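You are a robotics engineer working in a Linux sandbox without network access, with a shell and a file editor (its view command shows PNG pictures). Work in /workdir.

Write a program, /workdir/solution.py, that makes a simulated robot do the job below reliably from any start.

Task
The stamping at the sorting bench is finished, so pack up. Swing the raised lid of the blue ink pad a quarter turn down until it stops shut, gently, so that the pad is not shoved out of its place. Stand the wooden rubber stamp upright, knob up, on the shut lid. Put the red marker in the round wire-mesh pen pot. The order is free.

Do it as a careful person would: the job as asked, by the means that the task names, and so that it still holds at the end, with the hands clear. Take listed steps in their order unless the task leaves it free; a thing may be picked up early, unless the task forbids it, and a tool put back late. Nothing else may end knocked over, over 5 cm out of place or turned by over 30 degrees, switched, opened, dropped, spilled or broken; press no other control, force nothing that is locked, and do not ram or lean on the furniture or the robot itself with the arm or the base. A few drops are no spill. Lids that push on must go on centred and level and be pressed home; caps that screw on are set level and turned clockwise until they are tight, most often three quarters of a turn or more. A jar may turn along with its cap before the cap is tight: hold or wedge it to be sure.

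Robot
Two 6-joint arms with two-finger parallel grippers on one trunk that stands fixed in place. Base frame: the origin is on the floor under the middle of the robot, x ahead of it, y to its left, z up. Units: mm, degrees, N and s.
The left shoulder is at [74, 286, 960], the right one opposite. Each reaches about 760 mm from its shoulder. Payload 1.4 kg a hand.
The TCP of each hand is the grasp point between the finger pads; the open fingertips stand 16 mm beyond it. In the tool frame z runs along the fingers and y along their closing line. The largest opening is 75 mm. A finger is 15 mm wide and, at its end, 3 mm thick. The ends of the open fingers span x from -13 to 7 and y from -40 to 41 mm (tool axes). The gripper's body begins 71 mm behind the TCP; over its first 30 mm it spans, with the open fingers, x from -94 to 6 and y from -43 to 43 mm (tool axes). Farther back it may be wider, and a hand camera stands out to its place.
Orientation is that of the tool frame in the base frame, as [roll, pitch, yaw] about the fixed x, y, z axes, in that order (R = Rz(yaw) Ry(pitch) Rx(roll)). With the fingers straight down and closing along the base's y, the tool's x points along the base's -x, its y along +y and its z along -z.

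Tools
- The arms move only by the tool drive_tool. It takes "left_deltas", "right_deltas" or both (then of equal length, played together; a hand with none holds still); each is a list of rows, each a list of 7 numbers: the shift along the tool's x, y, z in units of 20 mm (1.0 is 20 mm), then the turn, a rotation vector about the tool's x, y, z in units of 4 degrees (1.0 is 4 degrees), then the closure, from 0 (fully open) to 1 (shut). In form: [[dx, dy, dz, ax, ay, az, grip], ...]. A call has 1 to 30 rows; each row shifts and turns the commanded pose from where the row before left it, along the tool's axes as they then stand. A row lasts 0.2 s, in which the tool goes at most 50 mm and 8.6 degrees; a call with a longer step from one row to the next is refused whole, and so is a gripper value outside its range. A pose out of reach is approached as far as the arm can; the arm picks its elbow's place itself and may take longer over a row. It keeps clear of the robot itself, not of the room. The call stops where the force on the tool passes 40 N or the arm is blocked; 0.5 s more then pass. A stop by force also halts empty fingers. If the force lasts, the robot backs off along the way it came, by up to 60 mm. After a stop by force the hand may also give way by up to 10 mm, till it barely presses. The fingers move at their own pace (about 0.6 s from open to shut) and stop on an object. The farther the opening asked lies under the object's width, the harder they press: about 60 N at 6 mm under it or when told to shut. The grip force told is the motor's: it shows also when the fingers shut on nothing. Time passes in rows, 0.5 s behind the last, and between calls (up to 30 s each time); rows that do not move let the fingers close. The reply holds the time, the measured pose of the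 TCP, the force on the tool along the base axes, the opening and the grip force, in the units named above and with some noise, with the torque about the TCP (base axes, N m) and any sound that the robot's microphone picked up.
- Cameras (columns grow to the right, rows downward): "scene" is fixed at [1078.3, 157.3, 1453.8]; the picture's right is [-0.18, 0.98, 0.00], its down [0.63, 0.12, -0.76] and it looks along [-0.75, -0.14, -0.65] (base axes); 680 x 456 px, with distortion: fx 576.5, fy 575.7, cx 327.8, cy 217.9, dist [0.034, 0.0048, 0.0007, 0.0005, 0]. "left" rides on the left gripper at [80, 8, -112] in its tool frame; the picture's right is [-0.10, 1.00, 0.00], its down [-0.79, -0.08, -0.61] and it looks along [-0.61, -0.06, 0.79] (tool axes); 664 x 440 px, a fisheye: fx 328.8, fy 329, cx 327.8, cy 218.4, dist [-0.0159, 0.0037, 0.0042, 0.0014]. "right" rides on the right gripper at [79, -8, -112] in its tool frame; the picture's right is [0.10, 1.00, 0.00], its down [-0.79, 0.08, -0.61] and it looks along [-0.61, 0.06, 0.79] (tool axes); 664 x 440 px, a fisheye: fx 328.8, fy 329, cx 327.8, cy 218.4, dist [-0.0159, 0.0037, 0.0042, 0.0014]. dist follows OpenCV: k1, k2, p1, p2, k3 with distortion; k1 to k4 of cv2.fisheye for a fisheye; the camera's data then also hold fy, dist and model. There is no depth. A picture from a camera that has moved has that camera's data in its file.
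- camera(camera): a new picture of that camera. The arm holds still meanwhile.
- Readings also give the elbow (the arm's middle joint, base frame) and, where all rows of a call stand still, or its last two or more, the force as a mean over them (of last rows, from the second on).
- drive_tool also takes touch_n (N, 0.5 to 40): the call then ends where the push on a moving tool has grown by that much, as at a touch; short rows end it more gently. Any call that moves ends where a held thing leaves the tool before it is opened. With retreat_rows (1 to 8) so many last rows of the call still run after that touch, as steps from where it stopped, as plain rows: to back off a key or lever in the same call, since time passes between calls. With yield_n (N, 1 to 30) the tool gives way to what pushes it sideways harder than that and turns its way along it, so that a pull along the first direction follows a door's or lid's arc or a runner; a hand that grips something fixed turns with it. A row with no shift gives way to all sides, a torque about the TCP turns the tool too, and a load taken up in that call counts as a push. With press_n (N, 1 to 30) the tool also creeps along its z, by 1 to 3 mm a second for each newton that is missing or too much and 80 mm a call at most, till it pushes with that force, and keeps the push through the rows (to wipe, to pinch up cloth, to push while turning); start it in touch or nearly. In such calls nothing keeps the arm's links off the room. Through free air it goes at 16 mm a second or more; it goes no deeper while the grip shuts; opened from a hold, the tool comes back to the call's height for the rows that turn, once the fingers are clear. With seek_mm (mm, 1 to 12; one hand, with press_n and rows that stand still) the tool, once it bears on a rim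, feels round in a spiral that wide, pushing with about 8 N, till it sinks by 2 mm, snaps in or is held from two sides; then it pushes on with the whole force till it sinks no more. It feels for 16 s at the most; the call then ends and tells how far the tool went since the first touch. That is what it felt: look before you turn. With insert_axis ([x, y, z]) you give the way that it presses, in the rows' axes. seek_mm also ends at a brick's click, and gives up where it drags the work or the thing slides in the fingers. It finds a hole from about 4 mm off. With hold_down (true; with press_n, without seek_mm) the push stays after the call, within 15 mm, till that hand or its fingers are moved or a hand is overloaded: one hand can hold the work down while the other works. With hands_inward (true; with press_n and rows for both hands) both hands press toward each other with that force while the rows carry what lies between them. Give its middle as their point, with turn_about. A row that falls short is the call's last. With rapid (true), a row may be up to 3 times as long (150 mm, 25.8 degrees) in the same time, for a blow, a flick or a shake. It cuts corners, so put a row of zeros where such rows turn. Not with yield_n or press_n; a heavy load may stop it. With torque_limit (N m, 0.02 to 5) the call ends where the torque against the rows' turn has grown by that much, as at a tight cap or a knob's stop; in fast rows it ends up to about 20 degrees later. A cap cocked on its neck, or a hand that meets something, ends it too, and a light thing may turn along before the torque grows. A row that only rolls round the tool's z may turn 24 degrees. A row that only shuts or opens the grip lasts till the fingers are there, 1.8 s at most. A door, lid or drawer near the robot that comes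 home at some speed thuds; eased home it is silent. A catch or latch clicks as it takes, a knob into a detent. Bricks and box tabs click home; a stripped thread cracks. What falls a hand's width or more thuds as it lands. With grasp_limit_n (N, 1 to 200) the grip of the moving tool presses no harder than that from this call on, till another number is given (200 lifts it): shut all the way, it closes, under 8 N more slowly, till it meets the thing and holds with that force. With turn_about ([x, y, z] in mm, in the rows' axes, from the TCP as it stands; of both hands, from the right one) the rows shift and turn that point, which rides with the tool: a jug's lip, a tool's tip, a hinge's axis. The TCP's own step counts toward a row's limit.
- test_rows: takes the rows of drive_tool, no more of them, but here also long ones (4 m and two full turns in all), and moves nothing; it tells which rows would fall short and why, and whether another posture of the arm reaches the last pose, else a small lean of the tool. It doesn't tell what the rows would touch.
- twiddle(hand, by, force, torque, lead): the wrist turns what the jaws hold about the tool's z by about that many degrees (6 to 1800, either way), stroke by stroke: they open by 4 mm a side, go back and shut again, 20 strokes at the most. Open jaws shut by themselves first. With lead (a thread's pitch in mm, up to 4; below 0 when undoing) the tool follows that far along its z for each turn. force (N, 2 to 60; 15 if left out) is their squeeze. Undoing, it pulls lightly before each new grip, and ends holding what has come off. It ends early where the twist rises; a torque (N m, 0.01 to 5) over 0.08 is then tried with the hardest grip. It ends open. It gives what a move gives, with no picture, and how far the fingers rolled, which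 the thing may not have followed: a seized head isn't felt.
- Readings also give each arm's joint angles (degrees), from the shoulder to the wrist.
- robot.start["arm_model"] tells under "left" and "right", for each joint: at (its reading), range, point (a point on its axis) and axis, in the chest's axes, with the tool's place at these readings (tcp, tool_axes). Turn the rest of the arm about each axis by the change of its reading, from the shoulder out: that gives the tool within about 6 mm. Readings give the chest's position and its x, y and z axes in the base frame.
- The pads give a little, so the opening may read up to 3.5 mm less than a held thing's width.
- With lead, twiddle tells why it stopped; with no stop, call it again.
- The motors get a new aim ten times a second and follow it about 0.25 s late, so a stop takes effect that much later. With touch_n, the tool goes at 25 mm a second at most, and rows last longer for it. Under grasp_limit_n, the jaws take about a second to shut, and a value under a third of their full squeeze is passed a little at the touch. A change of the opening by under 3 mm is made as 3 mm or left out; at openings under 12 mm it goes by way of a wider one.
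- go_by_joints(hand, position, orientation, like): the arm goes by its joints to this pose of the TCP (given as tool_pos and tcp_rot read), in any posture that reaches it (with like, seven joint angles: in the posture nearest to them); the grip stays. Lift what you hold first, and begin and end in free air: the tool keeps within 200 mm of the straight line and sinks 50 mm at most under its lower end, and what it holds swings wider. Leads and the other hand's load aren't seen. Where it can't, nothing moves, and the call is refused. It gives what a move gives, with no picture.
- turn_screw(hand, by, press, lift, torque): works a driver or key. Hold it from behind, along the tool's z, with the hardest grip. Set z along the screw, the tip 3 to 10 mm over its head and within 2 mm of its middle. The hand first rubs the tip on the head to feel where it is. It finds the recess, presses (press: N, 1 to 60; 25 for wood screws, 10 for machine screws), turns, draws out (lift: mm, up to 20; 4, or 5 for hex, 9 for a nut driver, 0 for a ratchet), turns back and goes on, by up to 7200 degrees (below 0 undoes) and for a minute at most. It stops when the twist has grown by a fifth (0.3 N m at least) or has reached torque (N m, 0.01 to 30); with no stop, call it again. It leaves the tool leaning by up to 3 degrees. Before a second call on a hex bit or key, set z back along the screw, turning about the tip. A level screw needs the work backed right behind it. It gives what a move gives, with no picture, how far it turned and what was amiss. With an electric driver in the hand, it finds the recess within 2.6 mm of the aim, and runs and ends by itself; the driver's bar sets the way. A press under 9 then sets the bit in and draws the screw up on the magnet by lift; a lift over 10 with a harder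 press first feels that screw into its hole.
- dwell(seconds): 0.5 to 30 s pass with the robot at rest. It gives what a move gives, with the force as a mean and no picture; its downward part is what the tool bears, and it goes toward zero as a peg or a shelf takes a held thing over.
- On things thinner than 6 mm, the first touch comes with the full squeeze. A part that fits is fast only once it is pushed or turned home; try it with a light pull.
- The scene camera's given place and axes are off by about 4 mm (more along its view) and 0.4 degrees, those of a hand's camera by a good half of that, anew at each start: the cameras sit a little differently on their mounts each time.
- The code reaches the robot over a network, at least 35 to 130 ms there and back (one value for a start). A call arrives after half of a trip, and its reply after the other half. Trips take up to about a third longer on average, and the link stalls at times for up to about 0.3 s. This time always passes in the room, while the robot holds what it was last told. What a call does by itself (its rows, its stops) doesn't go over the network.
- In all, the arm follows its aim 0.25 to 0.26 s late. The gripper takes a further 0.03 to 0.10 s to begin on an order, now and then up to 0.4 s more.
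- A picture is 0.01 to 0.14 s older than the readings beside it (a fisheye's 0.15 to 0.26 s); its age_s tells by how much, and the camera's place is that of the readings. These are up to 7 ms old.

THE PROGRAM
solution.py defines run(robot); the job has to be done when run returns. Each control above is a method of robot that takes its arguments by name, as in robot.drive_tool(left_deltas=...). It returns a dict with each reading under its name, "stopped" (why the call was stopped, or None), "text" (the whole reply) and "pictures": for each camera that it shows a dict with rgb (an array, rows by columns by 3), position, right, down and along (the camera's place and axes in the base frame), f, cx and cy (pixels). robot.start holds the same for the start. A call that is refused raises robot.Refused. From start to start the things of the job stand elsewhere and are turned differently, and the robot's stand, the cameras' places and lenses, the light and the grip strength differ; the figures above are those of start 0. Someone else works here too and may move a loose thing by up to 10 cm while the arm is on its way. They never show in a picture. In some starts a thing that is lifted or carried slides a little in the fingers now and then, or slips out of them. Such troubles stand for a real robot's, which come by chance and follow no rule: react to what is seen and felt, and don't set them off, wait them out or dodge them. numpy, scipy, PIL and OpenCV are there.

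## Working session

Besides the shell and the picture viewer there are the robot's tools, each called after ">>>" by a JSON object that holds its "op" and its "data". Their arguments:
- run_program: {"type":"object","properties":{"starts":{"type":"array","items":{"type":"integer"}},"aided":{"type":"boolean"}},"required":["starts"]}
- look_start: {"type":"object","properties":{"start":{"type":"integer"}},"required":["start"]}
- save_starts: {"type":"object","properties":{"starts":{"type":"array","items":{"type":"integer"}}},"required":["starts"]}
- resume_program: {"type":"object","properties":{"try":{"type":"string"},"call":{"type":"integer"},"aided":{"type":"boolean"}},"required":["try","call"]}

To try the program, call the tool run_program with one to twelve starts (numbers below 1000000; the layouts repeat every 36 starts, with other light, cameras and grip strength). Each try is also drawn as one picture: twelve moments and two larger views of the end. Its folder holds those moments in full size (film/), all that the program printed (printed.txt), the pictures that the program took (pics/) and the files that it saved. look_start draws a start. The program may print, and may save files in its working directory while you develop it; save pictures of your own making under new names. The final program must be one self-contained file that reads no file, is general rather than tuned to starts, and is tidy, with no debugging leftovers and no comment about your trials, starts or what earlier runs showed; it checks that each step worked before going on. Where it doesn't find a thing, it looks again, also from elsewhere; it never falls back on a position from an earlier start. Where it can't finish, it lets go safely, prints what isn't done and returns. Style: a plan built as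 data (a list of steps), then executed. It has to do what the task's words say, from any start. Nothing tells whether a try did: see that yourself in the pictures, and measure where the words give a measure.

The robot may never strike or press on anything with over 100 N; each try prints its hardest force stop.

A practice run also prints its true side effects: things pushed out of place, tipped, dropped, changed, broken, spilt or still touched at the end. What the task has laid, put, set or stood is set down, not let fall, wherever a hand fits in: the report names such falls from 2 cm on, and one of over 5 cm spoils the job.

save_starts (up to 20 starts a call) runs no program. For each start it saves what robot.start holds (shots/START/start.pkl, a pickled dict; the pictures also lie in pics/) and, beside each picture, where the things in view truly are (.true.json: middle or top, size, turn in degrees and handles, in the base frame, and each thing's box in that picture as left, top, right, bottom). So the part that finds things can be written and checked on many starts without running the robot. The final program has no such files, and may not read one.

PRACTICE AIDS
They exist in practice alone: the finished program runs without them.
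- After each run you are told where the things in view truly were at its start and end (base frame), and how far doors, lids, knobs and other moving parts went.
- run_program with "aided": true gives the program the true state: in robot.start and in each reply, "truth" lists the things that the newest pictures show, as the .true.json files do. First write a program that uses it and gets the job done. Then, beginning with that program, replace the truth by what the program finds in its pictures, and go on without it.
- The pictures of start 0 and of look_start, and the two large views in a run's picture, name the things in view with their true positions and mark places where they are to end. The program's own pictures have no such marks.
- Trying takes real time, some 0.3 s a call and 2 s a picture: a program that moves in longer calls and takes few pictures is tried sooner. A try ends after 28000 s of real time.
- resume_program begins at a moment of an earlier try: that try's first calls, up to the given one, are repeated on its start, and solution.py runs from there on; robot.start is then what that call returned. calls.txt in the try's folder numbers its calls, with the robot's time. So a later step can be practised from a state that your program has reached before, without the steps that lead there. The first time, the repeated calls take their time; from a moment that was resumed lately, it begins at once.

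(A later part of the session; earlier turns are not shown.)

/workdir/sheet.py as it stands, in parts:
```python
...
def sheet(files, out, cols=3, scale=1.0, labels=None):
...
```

```bash
cd /workdir && cat src/b_shapes.py | sed -n 1,156p; cat src/c_view.py
```

```text
# ---------------------------------------------------------------- what the things look like

EDGE_BINS = 12
WOOD, RED, SHADED_RED, WHITE, GREY, TIN, FELT, LID, HIDDEN, CLOTH = COLOURS = range(EDGE_BINS, EDGE_BINS + 10)

# Outline points with their tangents, and points that should show a colour, in the thing's own frame.
Template = namedtuple("Template", "points tangents spots colours")


class Box:
    def __init__(self, low, high, pose=ORIGIN):
        self.low, self.high, self.pose = np.array(low, float), np.array(high, float), pose

    def outline(self, eye, step):
        points, tangents = [], []
        for axis, corner in product(range(3), product(*zip(self.low, self.high))):
            if corner[axis] == self.low[axis] and self.high[axis] - self.low[axis] > 10:
                line = np.outer(spaced(0, self.high[axis] - self.low[axis], step), np.eye(3)[axis]) + corner
                points.append(self.pose.outer(line))
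                tangents.append(np.tile(self.pose.axes[:, axis], (len(line), 1)))
        return np.vstack(points), np.vstack(tangents)

    def covers(self, eye, points, beyond):
        """Whether the sight line to each point (with beyond: also past it) runs through the box."""
        start = self.pose.inner(eye)
        ray = self.pose.inner(points) - start + 1e-9
        a, b = (self.low + 0.5 - start) / ray, (self.high - 0.5 - start) / ray
        enter, leave = np.minimum(a, b).max(-1), np.maximum(a, b).min(-1)
        return (enter < leave) & (beyond | (enter < 1))

    def distance(self, points):
        local = self.pose.inner(points)
        return np.linalg.norm(local - np.clip(local, self.low, self.high), axis=-1)


class Ball:
    def __init__(self, middle, radius):
        self.middle, self.radius = np.array(middle, float), radius

    def outline(self, eye, step):
        sight = unit(self.middle - eye)
        spokes = turn(sight, spaced(0, 360, np.degrees(step / self.radius))) @ unit(np.cross(sight, [0.6, 0.7, 0.1]))
        return self.middle + self.radius * spokes, np.cross(sight, spokes)

    def covers(self, eye, points, beyond):
        ray = unit(points - eye)
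        depth = ray @ (self.middle - eye)
        near = np.linalg.norm(eye + depth[:, None] * ray - self.middle, axis=1) < self.radius - 0.5
        return near & (beyond | (depth < np.linalg.norm(points - eye, axis=1)))

    def distance(self, points):
        return np.linalg.norm(points - self.middle, axis=-1) - self.radius


class Post:
    """An upright cylinder."""

    def __init__(self, foot, radius, height):
        self.foot, self.radius, self.height = np.array(foot, float), radius, height

    def distance(self, points):
        x, y, z = np.moveaxis(points - self.foot, -1, 0)
        return np.hypot(np.maximum(np.hypot(x, y) - self.radius, 0), z - np.clip(z, 0, self.height))


CROSSBEAM = Box([-70, -430, 803], [168, 430, 872])
CROSSBEAM_TOP = np.array(list(product([-40, 150], [-230, 230], [872])), float)
CROSSBEAM_TINT = np.array([1.04, 1, 0.95])
TRUNK = [CROSSBEAM, Post((0, 0, 0), 75, 810), Post((0, 0, 860), 40, 700),
         Post((60, 300, 860), 48, 130), Post((60, -300, 860), 48, 130)]


def seen_outline(solids, eye, step, silhouette):
    points, tangents = map(np.vstack, zip(*(solid.outline(eye, step) for solid in solids)))
    hidden = np.any([solid.covers(eye, points, silhouette) for solid in solids], axis=0)
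    shown = ~hidden | hidden.all()
    return points[shown], tangents[shown]


def ring(radius, height, step):
    spokes = turn(Z, spaced(0, 360, np.degrees(step / radius))) @ X
    return radius * spokes + height * Z, np.cross(Z, spokes)


def painted(*groups):
    spots = np.vstack([np.reshape(points, (-1, 3)) for _, points in groups]).astype(float)
    return spots, np.concatenate([np.full(np.size(points) // 3, colour) for colour, points in groups])


class Pad:
    """The ink pad: origin under its middle, x along the hinge, the hinge at +y."""
    name = "ink pad"
    HALF_LENGTH, HALF_WIDTH, WIDTH, HINGE_Z, FELT_Z, TOP = 55.0, 36.0, 72.0, 8.0, 10.0, 15.0
    rest, key_spot, key_colour, span = ORIGIN, 8 * Z, TIN, 66.0
    balls = np.array(list(product([-48, -24, 0, 24, 48], [-29, 0, 29], [5], [9])), float)

    def __init__(self, lid_angle, lid_colour, fair):
        self.lid_angle, self.lid_colour, self.fair = lid_angle, lid_colour, fair
        self.yaws = np.arange(0, 360 if lid_angle else 180, 7.5)
        a, b = self.HALF_LENGTH, self.HALF_WIDTH
        self.lid = Pose(np.array([0, b, self.HINGE_Z]), turn(X, -lid_angle))
        self.solids = [Box([-a, -b, 0], [a, b, self.TOP])] if not lid_angle else [
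            Box([-a, -b, 5], [a, b, 7]),
            Box([5.5 - a, 4.5 - b, 8.8], [a - 5.5, b - 4.5, self.FELT_Z]),
            Box([0.5 - a, 0.5 - 2 * b, 0], [a - 0.5, -1, 7.5], self.lid)]

    def template(self, eye, step):
        face = np.array(list(product([-36, -12, 12, 36], [-18, 18], [self.FELT_Z])))
        lid = self.lid.outer(face - [0, self.HALF_WIDTH, 5])
        behind = 122 if self.lid_angle > 90 else 50
        around = [*product([-35, 35], [-50, behind], [0]), (-69, 0, 0), (69, 0, 0)]
        hidden = self.solids[-1].covers(eye, face, False)
        inside = [(FELT, face[~hidden]), (HIDDEN, face[hidden]), (self.lid_colour, lid[::2])]
        faces = inside if self.lid_angle else [(LID, lid)]
        return Template(*seen_outline(self.solids, eye, 2 * step, False), *painted(*faces, (CLOTH, around)))


class LidSides:
    """The short edges of a pad's lid, which best tell one that lies flat open from one that stands."""
    key_spot = Pad.key_spot

    def __init__(self, pad):
        self.pad = pad

    def template(self, eye, step):
        whole = self.pad.template(eye, step)
        _, along, depth = self.pad.lid.inner(whole.points).T
        sides = (along < -16) & (abs(depth - 4) < 4.5) & (whole.tangents[:, 0] == 0)
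        return whole._replace(points=whole.points[sides], tangents=whole.tangents[sides])


class Stamp:
    """The stamp: origin under its foot, z up to the knob, x along the block."""
    name = "rubber stamp"
    KNOB, KNOB_RADIUS = 60.5 * Z, 16.3
    key_spot, key_colour, span = 20 * Z, WOOD, 45.0
    solids = [Box([-30, -15, 3], [30, 15, 16]),
              Ball(KNOB, KNOB_RADIUS), Ball(47 * Z, 11), Ball(36 * Z, 7), Ball(25 * Z, 8)]
    balls = np.array([[0, 0, 60.5, 17], [0, 0, 36, 12], *product([-22, 0, 22], [-7, 7], [10], [10])], float)

    def __init__(self, rest, fair):
        self.rest, self.fair, self.upright = rest, fair, rest.axes[2, 2] > 0.99
        self.yaws = np.arange(0, 180 if self.upright else 360, 15.0)

    def template(self, eye, step):
        points, tangents = seen_outline(self.solids, eye, step, True)
        middles = np.where(points[:, 2:] > 30, self.KNOB, 12 * Z)
        away = np.cross(tangents, unit(points - eye))
        around = points + 6 * unit(away * np.sum(away * (points - middles), axis=1, keepdims=True))
        around = around[points[:, 2] < 22]
        wood = [*product([-22, 22], [-8, 8], [16]), *product([-8, 8], [-8, 8], [61]), (0, 0, 40), (0, 0, 20)]
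        return Template(points, tangents, *painted((WOOD, wood), (CLOTH, around[::max(1, len(around) // 6)])))




# ---------------------------------------------------------------- finding things in a picture

class Sighting(namedtuple("Sighting", "shape pose score tilt sag", defaults=(1.0, np.eye(3), 0.0))):
    """Where a thing was seen and how well, and how much the hand that saw it was tilted and too low."""

    @property
    def place(self):
        return self.pose.outer(self.shape.key_spot)

    def offset(self, other):
        """How far apart two sightings are; a turn counts as far as it moves the thing's ends."""
        yaw, period = turn_vector(self.pose.axes @ other.pose.axes.T)[2], 360 if self.shape.yaws[-1] > 180 else 180
        turned = abs((yaw + period / 2) % period - period / 2) * (len(self.shape.yaws) > 1)
        return np.linalg.norm(self.place - other.place) + np.radians(turned) * self.shape.span

    def matches(self, other, within=25):
        return self.shape is other.shape and self.offset(other) < within

    def turned_like(self, other):
        """A thing that looks the same after a half turn is taken to face the way it did before."""
        flip = self.shape.yaws[-1] < 180 and self.pose.axes[:, 0] @ other.pose.axes[:, 0] < 0
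        return self._replace(pose=self.pose @ Pose(np.zeros(3), turn(Z, 180 * flip)))

    def is_part_of(self, flat):
        """Half of a pad that lies flat open may pass for a shut one, or for one whose lid stands on the same hinge."""
        hinge, own_hinge = (pad.pose.outer(Pad.HALF_WIDTH * Y) for pad in (flat, self))
        if self.shape is OPEN_PAD:
            return np.linalg.norm(own_hinge - hinge) < 40 and self.score < 1.15 * flat.score
        return self.shape is SHUT_PAD and np.linalg.norm(self.place - hinge) < 70

    def overlaps(self, other):
        middles = other.pose.inner(self.pose.outer(self.shape.balls[:, :3]))
        return other.shape.solids[0].distance(middles).min() <= 0


def best_first(sightings):
    return sorted(sightings, key=lambda sighting: -sighting.score)


def camera_pose(picture):
    axes = np.column_stack([picture["right"], picture["down"], picture["along"]])
    return Pose(picture["position"], Rotation.from_matrix(axes).as_matrix())


def colour_maps(rgb):
    """How much each pixel looks like each of the COLOURS."""
    r, g, b = cv2.split(cv2.GaussianBlur(rgb, (0, 0), 0.8))
    warm, light = (r - b) / (r + b + 10), (r + g + b) / 3
    redness = (r - g) / (r + g + 10)
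    cloth = abs(warm + 0.42) <= max(0.2, np.percentile(abs(warm + 0.42), 2))
    blueness, glow = warm / np.median(warm[cloth]), np.log2((light + 1) / np.median(light[cloth] + 1))
    tin, red = ramp(-warm, -0.1, 0.0), ramp(redness, 0.08, 0.2) * ramp((g - b) / (r + 10), 0.2, 0.1)
    brown = ramp(warm, 0.05, 0.15) * ramp(redness, -0.03, 0.01) * ramp(redness, 0.36, 0.26)
    lid, glare = ramp(blueness, 0.03, 0.15) * ramp(glow + 0.8 * blueness, 0.85, 1.1), ramp(b, 225, 245)
    return [brown * ramp(g - b, 0, 6) * ramp(r, 45, 75),
            red * ramp(warm, 0.03, 0.14),
            red,
            ramp(light, 60, 110) * ramp(abs(warm), 0.25, 0.15),
            ramp(abs(warm), 0.26, 0.14) * ramp(light, 150, 115) * ramp(redness, 0.2, 0.1),
            tin,
            tin * (0.3 + 0.7 * ramp(blueness, 0.75, 0.55) * ramp(glow + 1.5 * blueness, 1.5, 1.2)),
            tin * np.maximum(0.3 + 0.7 * lid, 0.7 * glare),
            np.full_like(light, 0.65),
            ramp(-warm, 0.04, 0.14)]


def edge_maps(rgb, cloth):
    """For each direction, how much each pixel lies on a straight edge, measured against the cloth's own mottle."""
    smooth = cv2.GaussianBlur(np.sqrt(rgb + 10), (0, 0), 0.7)
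    gx, gy = cv2.Scharr(smooth, -1, 1, 0), cv2.Scharr(smooth, -1, 0, 1)
    mottle = np.vstack([gx[cloth], gy[cloth]]) if cloth.sum() > 2000 else gx.reshape(-1, 3)
    size = np.linalg.norm(mottle, axis=1)
    mottle = mottle[size <= np.percentile(size, 85)]
    spread = mottle.T @ mottle / len(mottle)
    whiten = np.linalg.inv(np.linalg.cholesky(spread + (0.03 * np.trace(spread) + 1e-6) * np.eye(3))).astype(np.float32)
    gx, gy = gx @ whiten.T, gy @ whiten.T
    v, u = np.mgrid[-6:7, -6:7]
    maps = []
    for angle in np.arange(EDGE_BINS) * np.pi / EDGE_BINS:
        c, s = float(np.cos(angle)), float(np.sin(angle))
        line = np.exp(-(u * c + v * s) ** 2 / 18 - (v * c - u * s) ** 2 / 0.4).astype(np.float32)
        line /= line.sum()
        across = np.square(cv2.filter2D(gy * c - gx * s, -1, line)) @ np.ones(3, np.float32)
        along = cv2.filter2D(np.square(gx * c + gy * s) @ np.ones(3, np.float32), -1, line)
        maps.append(across / (cv2.dilate(across, np.ones((3, 3))) + 2 * along + 6))
    return maps


class Lens:
    """A camera at a pose, and the parts of its picture in which it can't see the bench."""

    def __init__(self, picture, camera):
        self.picture, self.camera = picture, camera
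        self.blind = np.ones(picture["rgb"].shape[:2], bool)
        self.blind[2:-2, 2:-2] = False
        if picture["model"] == "fisheye":
            v, u = np.indices(self.blind.shape)
            self.blind |= np.hypot(u - picture["cx"], v - picture["cy"]) > 1.04 * picture["f"]

    def project(self, points):
        p = self.picture
        x, y, z = np.moveaxis(self.camera.inner(points).astype(np.float32), -1, 0)
        k = [float(value) for value in p["dist"]]
        if p["model"] == "fisheye":
            radius = np.sqrt(x * x + y * y) + 1e-6
            angle = np.arctan2(radius, z)
            s = angle * angle
            scale = angle * (1 + s * (k[0] + s * (k[1] + s * (k[2] + s * k[3])))) / radius
            x, y = x * scale, y * scale
        else:
            z = np.maximum(z, 1)
            x, y = np.clip(x / z, -2, 2), np.clip(y / z, -2, 2)
            s = x * x + y * y
            scale = 1 + s * (k[0] + s * (k[1] + s * k[4]))
            x, y = (x * scale + 2 * k[2] * x * y + k[3] * (s + 2 * x * x),
                    y * scale + 2 * k[3] * x * y + k[2] * (s + 2 * y * y))
        return p["cx"] + p["f"] * x, p["cy"] + p["fy"] * y

    def pixels(self, points):
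        u, v = self.project(points)
        height, width = self.blind.shape
        return np.clip(v + 0.5, 0, height - 1).astype(int), np.clip(u + 0.5, 0, width - 1).astype(int)

    def pixels_per_mm(self, point):
        return self.picture["f"] / np.linalg.norm(point - self.camera.at)

    def sees(self, points):
        return ~self.blind[self.pixels(points)]

    def hull_mask(self, points):
        corners = cv2.convexHull(np.column_stack(self.project(points)).astype(np.int32))
        return cv2.fillConvexPoly(np.zeros(self.blind.shape, np.uint8), corners, 1) > 0

    def hide_hulls(self, hulls):
        for points in hulls:
            self.blind |= self.hull_mask(points)

    def hide_balls(self, balls):
        mask = np.zeros(self.blind.shape, np.uint8)
        for ball, u, v in zip(balls, *self.project(balls[:, :3])):
            if self.camera.inner(ball[:3])[2] > ball[3]:
                cv2.circle(mask, (int(u), int(v)), int(ball[3] * self.pixels_per_mm(ball[:3])), 1, -1)
        self.blind |= mask > 0

    def white_balance(self, grey_part, tint):
        """Gains for red, green and blue that give a grey part of the robot the tint it has in ordinary light."""
        pixels = self.picture["rgb"][self.hull_mask(grey_part) & ~self.blind]
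        gains = tint / pixels[np.argsort(pixels.sum(1))[len(pixels) * 3 // 10:len(pixels) * 9 // 10]].mean(0)
        return gains / gains.min()


class View(Lens):
    """A picture with the evidence for edges and colours in it."""
    UNSEEN, NO_EVIDENCE = np.array([0.2] * EDGE_BINS + [0.8] * len(COLOURS)), 0.2 * 0.8 ** 2

    def __init__(self, picture):
        super().__init__(picture, camera_pose(picture))
        self.tcp, self.likeliest = None, np.zeros(6)
        rgb = np.asarray(picture["rgb"], np.float32)
        colours = colour_maps(rgb)
        self.maps = np.stack(edge_maps(rgb, colours[-1] > 0.9) + colours)

    def mount(self, arm):
        """Put the camera where the hand is believed to be. Fits will lean back a little toward the plain reading."""
        self.camera, self.tcp = arm.pose @ arm.camera, arm.pose.at
        self.likeliest = 0.35 * np.array([0, 0, 0, *turn_vector(arm.tilt)[:2], -arm.sag])

    def held_still(self):
        """The same picture, for fits that take the camera's pose as it stands."""
        view = copy(self)
        view.tcp, view.likeliest = None, np.zeros(6)
        return view

    def evidence(self, reach):
        """The maps with each edge spread over so many pixels to either side, and neutral where the camera is blind."""
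        maps, reach = self.maps.copy(), round(reach)
        maps[:, self.blind] = self.UNSEEN[:, None]
        for edges in maps[:EDGE_BINS * (reach > 0)]:
            disc = cv2.getStructuringElement(cv2.MORPH_ELLIPSE, (2 * reach + 1,) * 2)
            edges[:] = cv2.GaussianBlur(cv2.dilate(edges, disc), (0, 0), reach / 2)
        return maps

    def share_seen(self, shape, pose):
        outline = pose.outer(shape.template(pose.inner(self.camera.at), 6).points)
        return np.mean(self.sees(outline) & ~CROSSBEAM.covers(self.camera.at, outline, False))

    def area(self, colour, outline):
        """About how many square millimetres of a colour show within an outline."""
        return self.maps[colour][self.hull_mask(outline) & ~self.blind].sum() / self.pixels_per_mm(outline.mean(0)) ** 2

    def scorer(self, shape, pose, step, maps):
        """A function that rates poses near this one: the mean edge evidence, scaled down where colours are amiss."""
        template = shape.template(pose.inner(self.camera.at), step)
        u0, v0 = self.project(pose.outer(template.points))
        u1, v1 = self.project(pose.outer(template.points + template.tangents))
        bins = np.rint(np.arctan2(v1 - v0, u1 - u0) * EDGE_BINS / np.pi).astype(int) % EDGE_BINS
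        weights = np.hypot(u1 - u0, v1 - v0)
        points, layers = np.vstack([template.points, template.spots]), np.concatenate([bins, template.colours])

        def rate(poses):
            values = maps[(layers, *self.pixels(poses.outer(points)))]
            return values[:, :len(bins)] @ weights / (weights.sum() + 1e-6) * values[:, len(bins):].mean(1) ** 2

        return rate

    def candidates(self, shape, middle, radius, count):
        """The best few distinct (x, y, yaw) on a coarse grid, for the thing at rest."""
        line = np.arange(-radius, radius + 1, 5.0)
        spots = np.stack(np.meshgrid(middle[0] + line, middle[1] + line, [BENCH_Z]), -1).reshape(-1, 3)
        key = self.pixels(spots + shape.rest.outer(shape.key_spot))
        coloured = cv2.dilate(self.maps[shape.key_colour] * ~self.blind, np.ones((5, 5)))[key] > 0.5
        distances = np.hypot(*(spots - middle)[:, :2].T)
        spots = spots[(coloured | (distances < 20)) & (distances <= radius) & on_near_bench(spots)]
        if not len(spots):
            return []
        scale = self.pixels_per_mm(np.median(spots, axis=0))
        maps = self.evidence(3 * scale)
        tiles = np.floor(spots[:, :2] * scale / (0.25 * self.picture["f"])) @ [1, 1000]
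        scores = np.zeros((len(spots), len(shape.yaws)))
        for tile, (i, yaw) in product(np.unique(tiles), enumerate(shape.yaws)):
            poses = Pose(spots[tiles == tile], turn(Z, yaw)) @ shape.rest
            scores[tiles == tile, i] = self.scorer(shape, Pose(poses.at.mean(0), poses.axes[0]), 12, maps)(poses)
        best = []
        while len(best) < count and scores.max() > 0.05:
            i, j = np.unravel_index(scores.argmax(), scores.shape)
            best.append((*spots[i, :2], shape.yaws[j]))
            alike = np.cos(np.radians(shape.yaws - shape.yaws[j])) > 0.9
            scores[np.ix_(np.linalg.norm(spots - spots[i], axis=1) < 11, alike)] = 0
        return best

    def fit(self, shape, poses_of, spread, doubt, reaches, likeliest=0.0):
        """Climb to the best parameters by the cross-entropy method; doubt is each one's prior deviation.
        The score is 0 for no evidence at all, and 1 for a fair match of the part that is in sight."""
        random = np.random.default_rng(0)
        mean, root = np.zeros(len(spread)), np.diag(spread)
        for maps in reaches:
            rate = self.scorer(shape, poses_of(mean[None])[0], 3.5, maps)
            for _ in range(6):
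                tries = mean + random.normal(size=(90, len(mean))) @ root
                unlikely = 0.006 * np.square((tries - likeliest) / doubt).sum(1)
                elite = tries[np.argsort(rate(poses_of(tries)) - unlikely)[-14:]]
                root = np.linalg.cholesky(0.5 * root.T @ root + 0.5 * (elite - mean).T @ (elite - mean) / len(elite)).T
                mean = elite.mean(0)
        poses = poses_of(mean[None])
        share = max(self.share_seen(shape, poses[0]), 0.65)
        return mean, float(rate(poses)[0] - self.NO_EVIDENCE) / (shape.fair - self.NO_EVIDENCE) / share

    def refine(self, shape, x, y, yaw, reaches):
        """Fit the thing at rest. A hand's camera is not quite where it is read, so fit its tilt and height too."""
        eye, pivot = self.camera.at, shape.rest.outer(shape.key_spot)[2] * Z
        tcp, loose = (eye, 0.05) if self.tcp is None else (self.tcp, 1.0)

        def frames(p):
            tilt = Rotation.from_rotvec(p[:, 3:5] @ [X, Y], degrees=True).as_matrix()
            up, sight = tilt[:, :, 2], np.array([x, y, BENCH_Z]) + pivot + p[:, :2] @ [X, Y] - eye
            depth = (up @ (tcp - eye) - (tcp[2] - BENCH_Z - pivot[2] - p[:, 5])) / np.sum(up * sight, axis=1)
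            return tilt, Pose(eye + depth[:, None] * sight - tilt @ pivot, tilt @ turn(Z, yaw + p[:, 2])) @ shape.rest

        best, score = self.fit(shape, lambda p: frames(p)[1], [3, 3, 4, 2 * loose, 2 * loose, 3 * loose],
                               [99, 99, 99, 3 * loose, 3 * loose, 5 * loose], reaches, self.likeliest)
        tilt, pose = (item[0] for item in frames(best[None]))
        if shape is FLAT_PAD and score > 0.5:
            lying, standing = (self.edge_evidence(LidSides(form), pose, 1.0) for form in (FLAT_PAD, OPEN_PAD))
            score *= 0.4 + 0.6 * ramp(lying - standing, -0.05, 0.12)
        levelled = Pose(tcp + (pose.at - tcp) @ tilt - best[5] * Z, tilt.T @ pose.axes)
        return Sighting(shape, levelled, score, tilt.T, best[5])

    def find(self, shape, middle, radius, *guesses):
        """Sightings of the thing within a radius of a place, the best first."""
        candidates = [*guesses, *self.candidates(shape, np.array(middle, float), radius, 6 if radius < 200 else 9)]
        if not candidates:
            return []
        scale = self.pixels_per_mm(np.array([*candidates[0][:2], BENCH_Z]))
        reaches = [self.evidence(mm * scale) for mm in (2.5, 1.0, 0)]
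        found = [self.refine(shape, *candidate, reaches) for candidate in candidates]
        return best_first(new for new in found if np.hypot(*(new.place - middle)[:2]) < radius + 50)

    def find_any(self, shapes, middle, radius, *guesses):
        """The same for any of several forms. A lid that stands may also lean forward."""
        found = [new for shape in shapes for new in self.find(shape, middle, radius, *guesses)]
        if OPEN_PAD in shapes and all(new.score < 1.2 for new in found):
            found += [new._replace(shape=OPEN_PAD) for new in self.find(LEANING_PAD, middle, radius, *guesses)]
        flats = [new for new in found if new.shape is FLAT_PAD and new.score > 1]
        return best_first(new for new in found if not any(new.is_part_of(flat) for flat in flats))

    def find_again(self, old, shapes):
        """The best sighting near an earlier one, or None. It takes less to believe that the thing has stayed."""
        guess = (*old.place[:2], turn_vector(old.pose.axes @ old.shape.rest.axes.T)[2])
        found = [new.turned_like(old) for new in self.find_any(shapes, old.place, 130, guess)]
        found = [new for new in found if new.score > (0.35 if new.matches(old) else 1)]
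        merits = [new.score + 0.3 if new.offset(old) < 25 else new.score * self.share_seen(new.shape, new.pose)
                  for new in found]
        return found[np.argmax(merits)] if found else None

    def edge_evidence(self, shape, pose, within):
        """How well a thing's edges show within so many mm, whatever glare does to its colours."""
        maps = self.evidence(min(within * self.pixels_per_mm(pose.outer(shape.key_spot)), 14))
        maps[EDGE_BINS:] = 1
        return self.scorer(shape, pose, 3.5, maps)(pose[None])[0]

    def find_held_marker(self, hand, grasped):
        """The marker stays in the plane between the fingers, where each of a fan of sight lines
        meets its white end, its red barrel or neither. That tells its pose even when it points at the camera.
        Red that also shows beside that plane belongs to the background."""
        eye, bearings = hand.inner(self.camera.at), np.arange(-56, -1, 0.25)
        fan = eye * [1, 0, 1] + 175 * turn(Y, bearings) @ Z + np.outer(range(-36, 37, 2), Y)[:, None]
        whites, reds = (self.maps[colour][self.pixels(hand.outer(fan))] for colour in (WHITE, SHADED_RED))
        beside = cv2.blur(np.array([reds[:9].max(0), reds[-9:].max(0)]), (15, 1)).max(0)
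        white, red = whites[14:-14].max(0), np.minimum(reds[14:-14].max(0), 1 - 0.8 * beside)
        swing, slide, shift = grid(np.arange(-69, 70, 1.5), range(-18, 19, 3), np.arange(-4.5, 5, 1.5))
        pivot, along = grasped.outer(grasped.inner(10 * Z)[2] * Z), grasped.axes[:, 2]
        slips = np.outer(slide, along) + np.outer(shift, np.cross(Y, along))
        poses = Pose(pivot, turn(Y, swing)) @ grasped.shifted(slips - pivot)
        ends = np.array([0, *Marker.BARREL, Marker.LENGTH])
        flank = (Marker.RADIUS - 0.5) * np.cross(Y, poses.axes[..., 2])
        edges = poses.outer(np.outer(ends, Z))[:, :, None] + np.stack([flank, -flank], 1)[:, None]
        x, _, z = np.moveaxis(edges - eye, -1, 0)
        corners = np.degrees(np.arctan2(x, z))
        corners = np.concatenate([corners[:, :-1], corners[:, 1:]], -1)
        met = (corners.min(-1, keepdims=True) < bearings) & (bearings < corners.max(-1, keepdims=True))
        level = poses.inverse().outer(eye)[:, 2:]
        nearest = np.where(met, abs(level - np.clip(level, ends[:-1], ends[1:]))[..., None], np.inf).argmin(1)
        evidence = (met[:, 0] & (nearest == 0)) @ (1.3 * white - 1) + (nearest == 1) @ (1.6 * red - 0.6)
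        return poses[np.argmax(evidence - abs(swing) / 12 - np.square(slide / 6) - np.square(shift / 2.5))]

    def find_held(self, shape, hand, grasped):
        """The pose in the hand of a thing that may have slid or swung between the fingers since it was grasped."""
        if shape is MARKER:
            return self.find_held_marker(hand, grasped)
        reaches = [self.evidence(reach) for reach in (9, 3, 0)]
        for maps in reaches:
            maps[CLOTH] = 1
        doubt = np.array([4, 2, 5, 2, 10, 2])

        def slipped(p):
            return Pose(p[:, :3], Rotation.from_rotvec(p[:, 3:], degrees=True).as_matrix()) @ grasped

        unmoved = self.fit(shape, lambda p: hand @ slipped(p), np.ones(6), np.full(6, 2), reaches[1:])[1]
        fits = [self.fit(shape, lambda p: hand @ slipped(p), doubt * scale, doubt, reaches) for scale in (0.5, 1, 2)]
        score, best = max(((score - 0.04 * np.square(p / doubt).sum(), p) for p, score in fits), key=lambda fit: fit[0])
        return slipped(best[None])[0] if score > max(unmoved + 0.25, 0.9) else grasped


def on_near_bench(points):
    sideways = abs(points[..., 1]) - 300
    return (np.hypot(points[..., 0] - 60, sideways) < 760) & (points[..., 0] > -50)
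```

>>> {"op": "run_program", "data": {"starts": [100,101,102,103,104,105,106,107,108,109,110,111], "aided": false}}

```text
start 100: the program ran to its end; ended at 266 s after 153 calls; force stops 0; side effects: none; picture: runs/091_start100/film.png
truly, at the start (base frame, mm): ink pad lid middle [645.0, -215.0, 764.0], turned to 86.2 degrees (shut 0.0, open 180.0); rubber stamp middle [531.0, -203.0, 759.0], turned 162.0 degrees; ink pad middle [642.0, -254.0, 726.0], turned -5.0 degrees; red marker middle [565.0, 5.0, 727.0], turned -90.0 degrees; pen pot middle [578.0, 188.0, 769.0], turned 123.0 degrees
truly, at the end (base frame, mm): ink pad lid middle [642.0, -254.0, 733.0], turned to -0.0 degrees (shut 0.0, open 180.0); rubber stamp middle [651.0, -255.0, 775.0], turned 145.0 degrees; ink pad middle [642.0, -254.0, 726.0], turned -5.0 degrees; red marker middle [576.0, 206.0, 802.0], turned 120.0 degrees; pen pot middle [578.0, 188.0, 769.0], turned 123.0 degrees
truly, parts that move: ink pad lid turns from 0 (shut) to 180 (open) degrees: 86.2 at the start, -0 to 86.2 on the way, -0 at the end; large catalogue cover turns from 0 (shut) to 178 (open) degrees: -0 at the start, -0 to -0 on the way, -0 at the end
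All done.

start 101: the program ran to its end; ended at 427 s after 246 calls; force stops 0; side effects: none; picture: runs/091_start101/film.png
truly, at the start (base frame, mm): ink pad lid middle [448.0, -245.0, 764.0], turned to 85.0 degrees (shut 0.0, open 180.0); rubber stamp middle [352.0, -193.0, 759.0], turned -131.0 degrees; ink pad middle [483.0, -227.0, 726.0], turned 117.0 degrees; red marker middle [515.0, 55.0, 727.0], turned -90.0 degrees; pen pot middle [517.0, 140.0, 769.0], turned -131.0 degrees; marker cap middle [581.0, 55.0, 727.0], turned -90.0 degrees
truly, at the end (base frame, mm): ink pad lid middle [486.0, -227.0, 733.0], turned to -0.0 degrees (shut 0.0, open 180.0); rubber stamp middle [486.0, -226.0, 775.0], turned 117.0 degrees; ink pad middle [486.0, -227.0, 726.0], turned 117.0 degrees; red marker middle [509.0, 152.0, 814.0], turned -137.0 degrees; pen pot middle [516.0, 147.0, 769.0], turned -133.0 degrees
truly, parts that move: ink pad lid turns from 0 (shut) to 180 (open) degrees: 85 at the start, -0 to 85 on the way, -0 at the end; large catalogue cover turns from 0 (shut) to 178 (open) degrees: -0 at the start, -0 to -0 on the way, -0 at the end
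setback: the left arm stopped short: the red marker slipped out
setback: the marker is not in the pot
setback: the left arm stopped short: the red marker slipped out
setback: the marker is not in the pot
setback: the left arm stopped short: the red marker slipped out
setback: the marker is not in the pot
All done.

start 102: the program ran to its end; ended at 272 s after 142 calls; force stops 0; side effects: none; picture: runs/091_start102/film.png
truly, at the start (base frame, mm): ink pad lid middle [588.0, -59.0, 764.0], turned to 85.0 degrees (shut 0.0, open 180.0); rubber stamp middle [349.0, -77.0, 759.0], turned -38.0 degrees; ink pad middle [571.0, -94.0, 726.0], turned -26.0 degrees; red marker middle [515.0, 55.0, 727.0], turned -90.0 degrees; pen pot middle [421.0, 152.0, 769.0], turned -63.0 degrees; marker cap middle [581.0, 55.0, 727.0], turned -90.0 degrees
truly, at the end (base frame, mm): ink pad lid middle [578.0, -79.0, 733.0], turned to -0.0 degrees (shut 0.0, open 180.0); rubber stamp middle [581.0, -71.0, 775.0], turned -22.0 degrees; ink pad middle [578.0, -79.0, 726.0], turned -21.0 degrees; red marker middle [431.0, 167.0, 802.0], turned 80.0 degrees; pen pot middle [421.0, 152.0, 769.0], turned -63.0 degrees
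truly, parts that move: ink pad lid turns from 0 (shut) to 180 (open) degrees: 85 at the start, -0 to 85 on the way, -0 at the end
All done.

start 103: the program ran to its end; ended at 255 s after 154 calls; force stops 0; side effects: none; picture: runs/091_start103/film.png
truly, at the start (base frame, mm): ink pad lid middle [569.0, -226.0, 764.0], turned to 85.0 degrees (shut 0.0, open 180.0); rubber stamp middle [371.0, -265.0, 759.0], turned 0.0 degrees; ink pad middle [537.0, -204.0, 726.0], turned -125.0 degrees; red marker middle [515.0, 55.0, 727.0], turned -90.0 degrees; pen pot middle [486.0, 292.0, 769.0], turned -129.0 degrees; marker cap middle [581.0, 55.0, 727.0], turned -90.0 degrees
truly, at the end (base frame, mm): ink pad lid middle [537.0, -204.0, 733.0], turned to -0.0 degrees (shut 0.0, open 180.0); rubber stamp middle [542.0, -204.0, 775.0], turned 55.0 degrees; ink pad middle [537.0, -204.0, 726.0], turned -125.0 degrees; red marker middle [475.0, 278.0, 802.0], turned 66.0 degrees; pen pot middle [486.0, 292.0, 769.0], turned -129.0 degrees; marker cap middle [498.0, 307.0, 746.0], turned 66.0 degrees
truly, parts that move: ink pad lid turns from 0 (shut) to 180 (open) degrees: 85 at the start, -0 to 85 on the way, -0 at the end; large catalogue cover turns from 0 (shut) to 178 (open) degrees: -0 at the start, -0 to -0 on the way, -0 at the end
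All done.

start 104: the program ran to its end; ended at 275 s after 148 calls; force stops 0; side effects: none; picture: runs/091_start104/film.png
truly, at the start (base frame, mm): ink pad lid middle [563.0, -52.0, 764.0], turned to 85.0 degrees (shut 0.0, open 180.0); rubber stamp middle [329.0, -319.0, 759.0], turned 82.0 degrees; ink pad middle [570.0, -90.0, 726.0], turned 10.0 degrees; red marker middle [515.0, 55.0, 727.0], turned -90.0 degrees; pen pot middle [494.0, 213.0, 769.0], turned 12.0 degrees; marker cap middle [581.0, 55.0, 727.0], turned -90.0 degrees
truly, at the end (base frame, mm): ink pad lid middle [571.0, -90.0, 733.0], turned to -0.0 degrees (shut 0.0, open 180.0); rubber stamp middle [574.0, -89.0, 775.0], turned -170.0 degrees; ink pad middle [571.0, -90.0, 726.0], turned 10.0 degrees; red marker middle [450.0, 176.0, 814.0], turned -87.0 degrees; pen pot middle [445.0, 173.0, 769.0], turned 11.0 degrees
truly, parts that move: ink pad lid turns from 0 (shut) to 180 (open) degrees: 85 at the start, -0 to 85 on the way, -0 at the end; large catalogue cover turns from 0 (shut) to 178 (open) degrees: -0 at the start, -0 to -0 on the way, -0 at the end
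All done.

start 105: the program ran to its end; ended at 609 s after 345 calls; force stops 0; side effects: none; picture: runs/091_start105/film.png
truly, at the start (base frame, mm): ink pad lid middle [430.0, -164.0, 764.0], turned to 85.0 degrees (shut 0.0, open 180.0); rubber stamp middle [419.0, -333.0, 759.0], turned 10.0 degrees; ink pad middle [445.0, -128.0, 726.0], turned 157.0 degrees; red marker middle [515.0, 5.0, 727.0], turned -90.0 degrees; pen pot middle [502.0, 137.0, 769.0], turned 18.0 degrees; marker cap middle [581.0, 5.0, 727.0], turned -90.0 degrees
truly, at the end (base frame, mm): ink pad lid middle [446.0, -127.0, 733.0], turned to -0.0 degrees (shut 0.0, open 180.0); rubber stamp middle [445.0, -127.0, 775.0], turned 8.0 degrees; ink pad middle [446.0, -127.0, 726.0], turned 157.0 degrees; red marker middle [530.0, 150.0, 803.0], turned -86.0 degrees; pen pot middle [516.0, 138.0, 769.0], turned 17.0 degrees
truly, parts that move: ink pad lid turns from 0 (shut) to 180 (open) degrees: 85 at the start, -0 to 85 on the way, -0 at the end
setback: the pen pot is not where it was
setback: the pen pot is not where it was
setback: the pen pot is not where it was
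setback: the marker is not in the pot
setback: there is no free way to set the red marker down
setback: the red marker did not come to rest at the right height
setback: the marker is not in the pot
All done.

start 106: the program ran to its end; ended at 269 s after 150 calls; force stops 0; side effects: none; picture: runs/091_start106/film.png
truly, at the start (base frame, mm): ink pad lid middle [416.0, -78.0, 764.0], turned to 85.0 degrees (shut 0.0, open 180.0); rubber stamp middle [453.0, -222.0, 759.0], turned 15.0 degrees; ink pad middle [423.0, -39.0, 726.0], turned 170.0 degrees; red marker middle [465.0, 105.0, 727.0], turned -90.0 degrees; pen pot middle [299.0, 128.0, 769.0], turned -152.0 degrees; marker cap middle [532.0, 105.0, 727.0], turned -90.0 degrees
truly, at the end (base frame, mm): ink pad lid middle [423.0, -39.0, 733.0], turned to -0.0 degrees (shut 0.0, open 180.0); rubber stamp middle [422.0, -35.0, 775.0], turned -10.0 degrees; ink pad middle [423.0, -39.0, 726.0], turned 170.0 degrees; red marker middle [298.0, 110.0, 802.0], turned -102.0 degrees; pen pot middle [299.0, 128.0, 769.0], turned -152.0 degrees
truly, parts that move: ink pad lid turns from 0 (shut) to 180 (open) degrees: 85 at the start, -0 to 85 on the way, -0 at the end; large catalogue cover turns from 0 (shut) to 178 (open) degrees: -0 at the start, -0 to -0 on the way, -0 at the end
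All done.

start 107: the program ran to its end; ended at 264 s after 145 calls; force stops 0; side effects: none; picture: runs/091_start107/film.png
truly, at the start (base frame, mm): ink pad lid middle [520.0, 8.0, 764.0], turned to 85.0 degrees (shut 0.0, open 180.0); rubber stamp middle [443.0, -224.0, 759.0], turned 66.0 degrees; ink pad middle [513.0, -30.0, 726.0], turned -11.0 degrees; red marker middle [465.0, 105.0, 727.0], turned -90.0 degrees; pen pot middle [478.0, 209.0, 769.0], turned 136.0 degrees; marker cap middle [532.0, 105.0, 727.0], turned -90.0 degrees
truly, at the end (base frame, mm): ink pad lid middle [513.0, -30.0, 733.0], turned to -0.0 degrees (shut 0.0, open 180.0); rubber stamp middle [516.0, -29.0, 775.0], turned -12.0 degrees; ink pad middle [513.0, -30.0, 726.0], turned -11.0 degrees; red marker middle [482.0, 212.0, 814.0], turned -81.0 degrees; pen pot middle [478.0, 209.0, 769.0], turned 136.0 degrees
truly, parts that move: ink pad lid turns from 0 (shut) to 180 (open) degrees: 85 at the start, -0 to 85 on the way, -0 at the end; large catalogue cover turns from 0 (shut) to 178 (open) degrees: -0 at the start, -0 to -0 on the way, -0 at the end
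All done.

start 108: the program ran to its end; ended at 255 s after 144 calls; force stops 0; side effects: none; picture: runs/091_start108/film.png
truly, at the start (base frame, mm): ink pad lid middle [424.0, -157.0, 764.0], turned to 85.0 degrees (shut 0.0, open 180.0); rubber stamp middle [567.0, -231.0, 759.0], turned 124.0 degrees; ink pad middle [463.0, -162.0, 726.0], turned 83.0 degrees; red marker middle [565.0, 55.0, 727.0], turned -90.0 degrees; pen pot middle [427.0, 309.0, 769.0], turned -148.0 degrees
truly, at the end (base frame, mm): ink pad lid middle [465.0, -162.0, 733.0], turned to -0.0 degrees (shut 0.0, open 180.0); rubber stamp middle [468.0, -160.0, 775.0], turned 83.0 degrees; ink pad middle [465.0, -162.0, 726.0], turned 83.0 degrees; red marker middle [425.0, 328.0, 803.0], turned 13.0 degrees; pen pot middle [427.0, 309.0, 769.0], turned -148.0 degrees; marker cap middle [422.0, 291.0, 746.0], turned 13.0 degrees
truly, parts that move: ink pad lid turns from 0 (shut) to 180 (open) degrees: 85 at the start, -0 to 85 on the way, -0 at the end; large catalogue cover turns from 0 (shut) to 178 (open) degrees: -0 at the start, -0 to -0 on the way, -0 at the end
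All done.

start 109: the program ran to its end; ended at 350 s after 187 calls; force stops 0; side effects: none; picture: runs/091_start109/film.png
truly, at the start (base frame, mm): ink pad lid middle [550.0, -60.0, 764.0], turned to 85.0 degrees (shut 0.0, open 180.0); rubber stamp middle [424.0, -219.0, 759.0], turned -111.0 degrees; ink pad middle [544.0, -98.0, 726.0], turned -9.0 degrees; red marker middle [565.0, 5.0, 727.0], turned -90.0 degrees; pen pot middle [436.0, 238.0, 769.0], turned 91.0 degrees
truly, at the end (base frame, mm): ink pad lid middle [544.0, -98.0, 733.0], turned to -0.0 degrees (shut 0.0, open 180.0); rubber stamp middle [566.0, -94.0, 775.0], turned -21.0 degrees; ink pad middle [544.0, -98.0, 726.0], turned -9.0 degrees; red marker middle [438.0, 256.0, 803.0], turned -123.0 degrees; pen pot middle [436.0, 238.0, 769.0], turned 91.0 degrees; marker cap middle [442.0, 220.0, 746.0], turned -123.0 degrees
truly, parts that move: ink pad lid turns from 0 (shut) to 180 (open) degrees: 85 at the start, -0 to 85 on the way, -0 at the end
setback: the left arm stopped short: the red marker slipped out
setback: the marker is not in the pot
All done.

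start 110: the program ran to its end; ended at 323 s after 178 calls; force stops 0; side effects: none; picture: runs/091_start110/film.png
truly, at the start (base frame, mm): ink pad lid middle [618.0, -80.0, 764.0], turned to 85.0 degrees (shut 0.0, open 180.0); rubber stamp middle [430.0, -339.0, 759.0], turned -74.0 degrees; ink pad middle [601.0, -45.0, 726.0], turned -154.0 degrees; red marker middle [565.0, 55.0, 727.0], turned -90.0 degrees; pen pot middle [436.0, 207.0, 769.0], turned -167.0 degrees
truly, at the end (base frame, mm): ink pad lid middle [601.0, -45.0, 733.0], turned to -0.0 degrees (shut 0.0, open 180.0); rubber stamp middle [608.0, -42.0, 775.0], turned 25.0 degrees; ink pad middle [601.0, -45.0, 726.0], turned -154.0 degrees; red marker middle [435.0, 232.0, 810.0], turned -87.0 degrees; pen pot middle [436.0, 207.0, 769.0], turned -167.0 degrees
truly, parts that move: ink pad lid turns from 0 (shut) to 180 (open) degrees: 85 at the start, -0 to 85 on the way, -0 at the end
setback: the left arm stopped short: the red marker slipped out
setback: the marker is not in the pot
All done.

start 111: the program ran to its end; ended at 259 s after 145 calls; force stops 0; side effects: none; picture: runs/091_start111/film.png
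truly, at the start (base frame, mm): ink pad lid middle [422.0, -2.0, 764.0], turned to 85.0 degrees (shut 0.0, open 180.0); rubber stamp middle [354.0, -43.0, 759.0], turned -63.0 degrees; ink pad middle [459.0, -14.0, 726.0], turned 72.0 degrees; red marker middle [465.0, 105.0, 727.0], turned -90.0 degrees; pen pot middle [518.0, 249.0, 769.0], turned 79.0 degrees; marker cap middle [531.0, 105.0, 727.0], turned -90.0 degrees
truly, at the end (base frame, mm): ink pad lid middle [459.0, -14.0, 733.0], turned to -0.0 degrees (shut 0.0, open 180.0); rubber stamp middle [465.0, -12.0, 775.0], turned -121.0 degrees; ink pad middle [459.0, -14.0, 726.0], turned 72.0 degrees; red marker middle [513.0, 267.0, 803.0], turned 54.0 degrees; pen pot middle [518.0, 249.0, 769.0], turned 79.0 degrees
truly, parts that move: ink pad lid turns from 0 (shut) to 180 (open) degrees: 85 at the start, -0 to 85 on the way, -0 at the end
All done.
```

View /workdir/runs/091_start105/film.png

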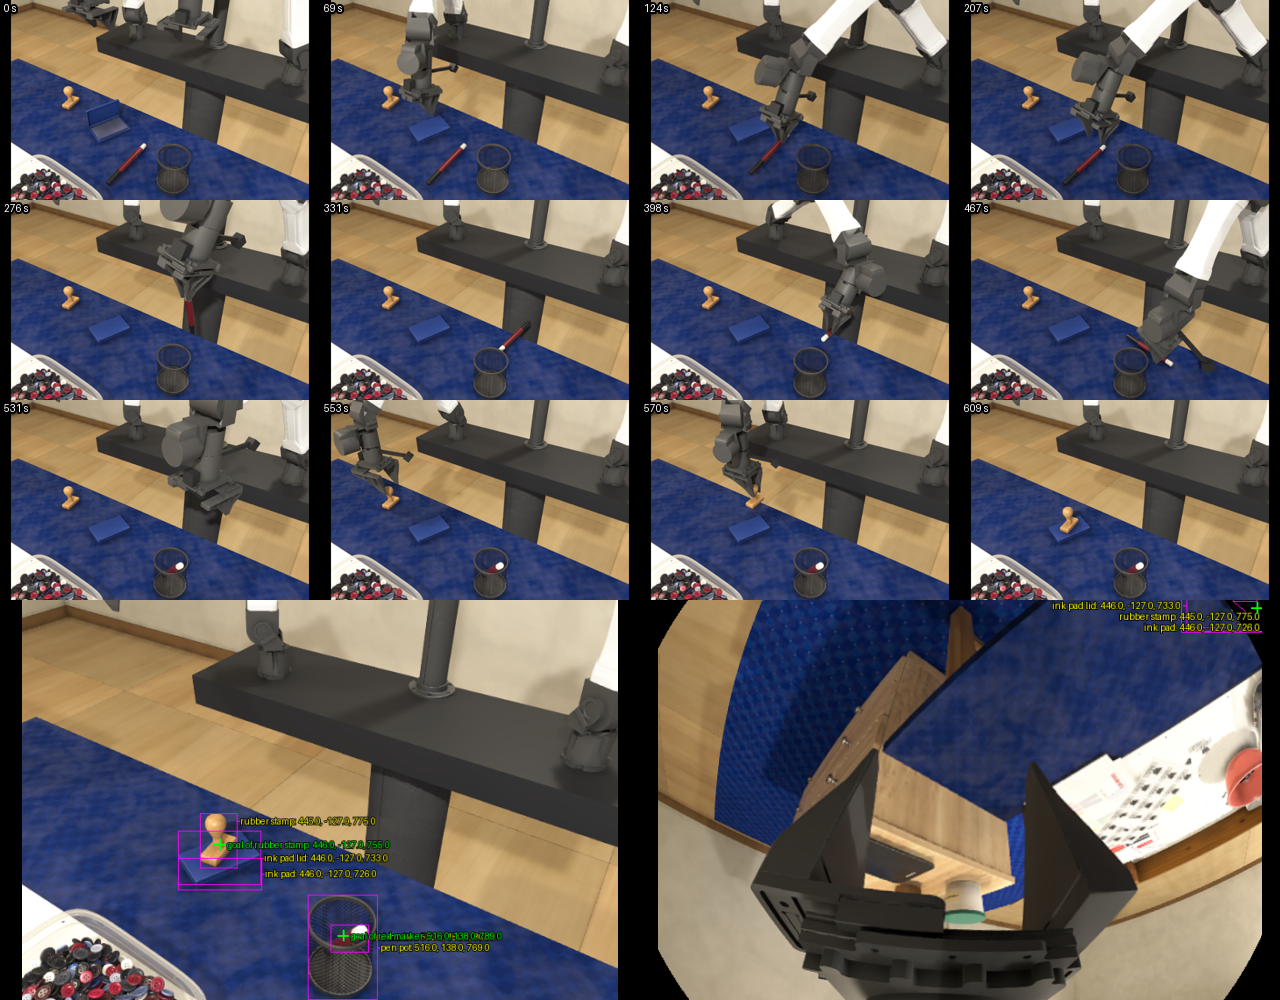

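```bash
cd /workdir && ls runs/091_start105/pics | grep png | tr '\n' ' '; echo; cat runs/091_start105/pics/$(ls runs/091_start105/pics | grep json | sed -n 20p) | head -c 700; echo; cat sheet.py | head -30; ls runs/091_start102/pics | grep png | tr '\n' ' '; echo; ls runs/091_start109/pics | grep png | tr '\n' ' '
```

```text
000_left.png 000_right.png 000_scene.png 004_scene.png 007_scene.png 008_right.png 011_scene.png 012_right.png 016_scene.png 017_right.png 021_scene.png 022_right.png 033_scene.png 035_scene.png 036_right.png 037_scene.png 042_scene.png 043_left.png 047_scene.png 048_left.png 051_scene.png 052_left.png 063_scene.png 064_left.png 068_scene.png 072_scene.png 073_left.png 074_scene.png 076_scene.png 077_left.png 078_scene.png 080_scene.png 081_left.png 082_scene.png 105_scene.png 106_left.png 108_scene.png 110_left.png 113_scene.png 114_left.png 117_scene.png 118_left.png 120_scene.png 121_left.png 133_scene.png 134_left.png 137_scene.png 140_scene.png 141_left.png 142_scene.png 145_scene.png 146_left.png 148_scene.png 149_left.png 165_scene.png 167_scene.png 168_left.png 170_scene.png 171_left.png 199_scene.png 200_left.png 206_scene.png 207_left.png 209_scene.png 212_scene.png 213_right.png 216_scene.png 217_right.png 219_scene.png 220_right.png 232_scene.png 233_right.png 236_scene.png 258_scene.png 261_scene.png 262_left.png 265_scene.png 266_left.png 269_scene.png 270_left.png 281_scene.png 282_left.png 285_scene.png 287_scene.png 288_left.png 290_scene.png 291_left.png 311_scene.png 312_left.png 319_scene.png 320_left.png 321_scene.png 324_scene.png 325_right.png 328_scene.png 329_right.png 333_scene.png 334_right.png 338_scene.png 339_right.png 342_scene.png 344_scene.png 345_right.png 347_scene.png 348_right.png 359_scene.png 360_right.png 366_right.png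 
{"position": [344.2, 18.5, 842.1], "right": [0.1089, 0.9935, 0.0316], "down": [0.3351, -0.0667, 0.9398], "along": [0.9358, -0.0918, -0.3402], "f": 328.8, "cx": 327.8, "cy": 218.4, "fy": 329.0, "dist": [-0.0159, 0.0037, 0.0042, 0.0014], "model": "fisheye", "age_s": 0.195}
import sys, cv2, numpy as np
def sheet(files, out, cols=3, scale=1.0, labels=None):
    ims=[]
    for i,f in enumerate(files):
        im=cv2.imread(f) if isinstance(f,str) else f.copy()
        if scale!=1: im=cv2.resize(im,None,fx=scale,fy=scale,interpolation=cv2.INTER_AREA if scale<1 else cv2.INTER_CUBIC)
        cv2.putText(im,str(labels[i] if labels else (f if isinstance(f,str) else i)),(5,16),0,0.5,(0,255,255),1)
        ims.append(im)
    h=max(i.shape[0] for i in ims); w=max(i.shape[1] for i in ims)
    rows=(len(ims)+cols-1)//cols
    S=np.zeros((rows*h,cols*w,3),np.uint8)
    for i,im in enumerate(ims): S[i//cols*h:i//cols*h+im.shape[0], i%cols*w:i%cols*w+im.shape[1]]=im
    cv2.imwrite(out,S)
000_left.png 000_right.png 000_scene.png 004_scene.png 007_right.png 012_scene.png 013_left.png 016_scene.png 017_left.png 021_scene.png 022_left.png 029_scene.png 030_left.png 036_scene.png 039_scene.png 040_left.png 041_scene.png 044_scene.png 045_left.png 049_scene.png 050_left.png 052_scene.png 053_left.png 065_scene.png 066_left.png 069_scene.png 073_scene.png 074_left.png 076_scene.png 077_left.png 101_scene.png 102_left.png 110_scene.png 111_left.png 112_scene.png 114_scene.png 115_left.png 118_scene.png 119_left.png 122_scene.png 123_left.png 126_scene.png 127_left.png 130_scene.png 132_scene.png 133_left.png 135_scene.png 136_left.png 148_scene.png 149_left.png 155_left.png 158_left.png 
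000_left.png 000_right.png 000_scene.png 004_scene.png 007_right.png 012_scene.png 013_left.png 016_scene.png 017_left.png 021_scene.png 022_left.png 026_scene.png 027_left.png 033_scene.png 036_scene.png 037_left.png 038_scene.png 041_scene.png 042_left.png 046_scene.png 047_left.png 049_scene.png 050_left.png 062_scene.png 063_left.png 069_scene.png 070_left.png 072_scene.png 073_left.png 075_scene.png 076_left.png 079_scene.png 081_left.png 084_scene.png 085_left.png 088_scene.png 089_left.png 095_scene.png 096_left.png 106_scene.png 107_left.png 110_scene.png 113_scene.png 114_left.png 116_scene.png 117_left.png 144_scene.png 145_left.png 153_scene.png 154_left.png 155_scene.png 160_scene.png 161_right.png 165_scene.png 166_right.png 169_scene.png 170_right.png 174_scene.png 175_right.png 178_scene.png 180_scene.png 181_right.png 183_scene.png 184_right.png 197_scene.png 198_right.png 204_right.png 
```

```bash
cd /workdir && python3 - <<'E'
from sheet import sheet
d='runs/091_start105/pics/'
fs=['064_left','073_left','077_left','081_left','141_left','146_left','149_left','168_left','171_left']
sheet([d+f+'.png' for f in fs],'v/s.png',3,0.8,fs)
E
sed -n '60,84p;135,172p' runs/091_start105/calls.txt | tr '\n' ';'
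```

```text
60 137.2 s camera;61 138.2 s camera;62 140.8 s drive_tool;63 140.9 s camera;64 142.1 s camera;65 143.1 s camera;66 146.0 s drive_tool;67 146.1 s camera;68 147.4 s camera;69 148.4 s camera;70 156.9 s drive_tool;71 159.9 s drive_tool;72 160.8 s drive_tool;73 161.8 s drive_tool;74 162.8 s drive_tool;75 163.9 s drive_tool;76 164.7 s drive_tool;77 165.5 s drive_tool;78 166.3 s drive_tool;79 167.2 s drive_tool;80 168.0 s drive_tool;81 168.8 s drive_tool;82 169.8 s drive_tool;83 171.0 s drive_tool;84 172.2 s drive_tool;135 264.6 s drive_tool;136 265.6 s drive_tool;137 266.6 s drive_tool;138 267.7 s drive_tool;139 268.7 s drive_tool;140 269.7 s drive_tool;141 270.7 s drive_tool;142 271.8 s drive_tool;143 272.8 s drive_tool;144 273.8 s drive_tool;145 276.0 s drive_tool;146 276.2 s camera;147 280.0 s drive_tool;148 280.1 s camera;149 281.2 s camera;150 284.7 s drive_tool;151 284.8 s camera;152 285.9 s camera;153 287.7 s drive_tool;154 288.7 s drive_tool;155 289.8 s drive_tool;156 290.8 s drive_tool;157 291.8 s drive_tool;158 292.8 s drive_tool;159 293.9 s drive_tool;160 294.9 s drive_tool;161 295.9 s drive_tool;162 297.0 s drive_tool;163 298.0 s drive_tool;164 299.0 s drive_tool;165 300.1 s drive_tool;166 301.1 s drive_tool;167 302.1 s drive_tool;168 303.1 s drive_tool;169 304.0 s drive_tool;170 304.8 s drive_tool;171 305.6 s drive_tool;172 306.4 s drive_tool;
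```

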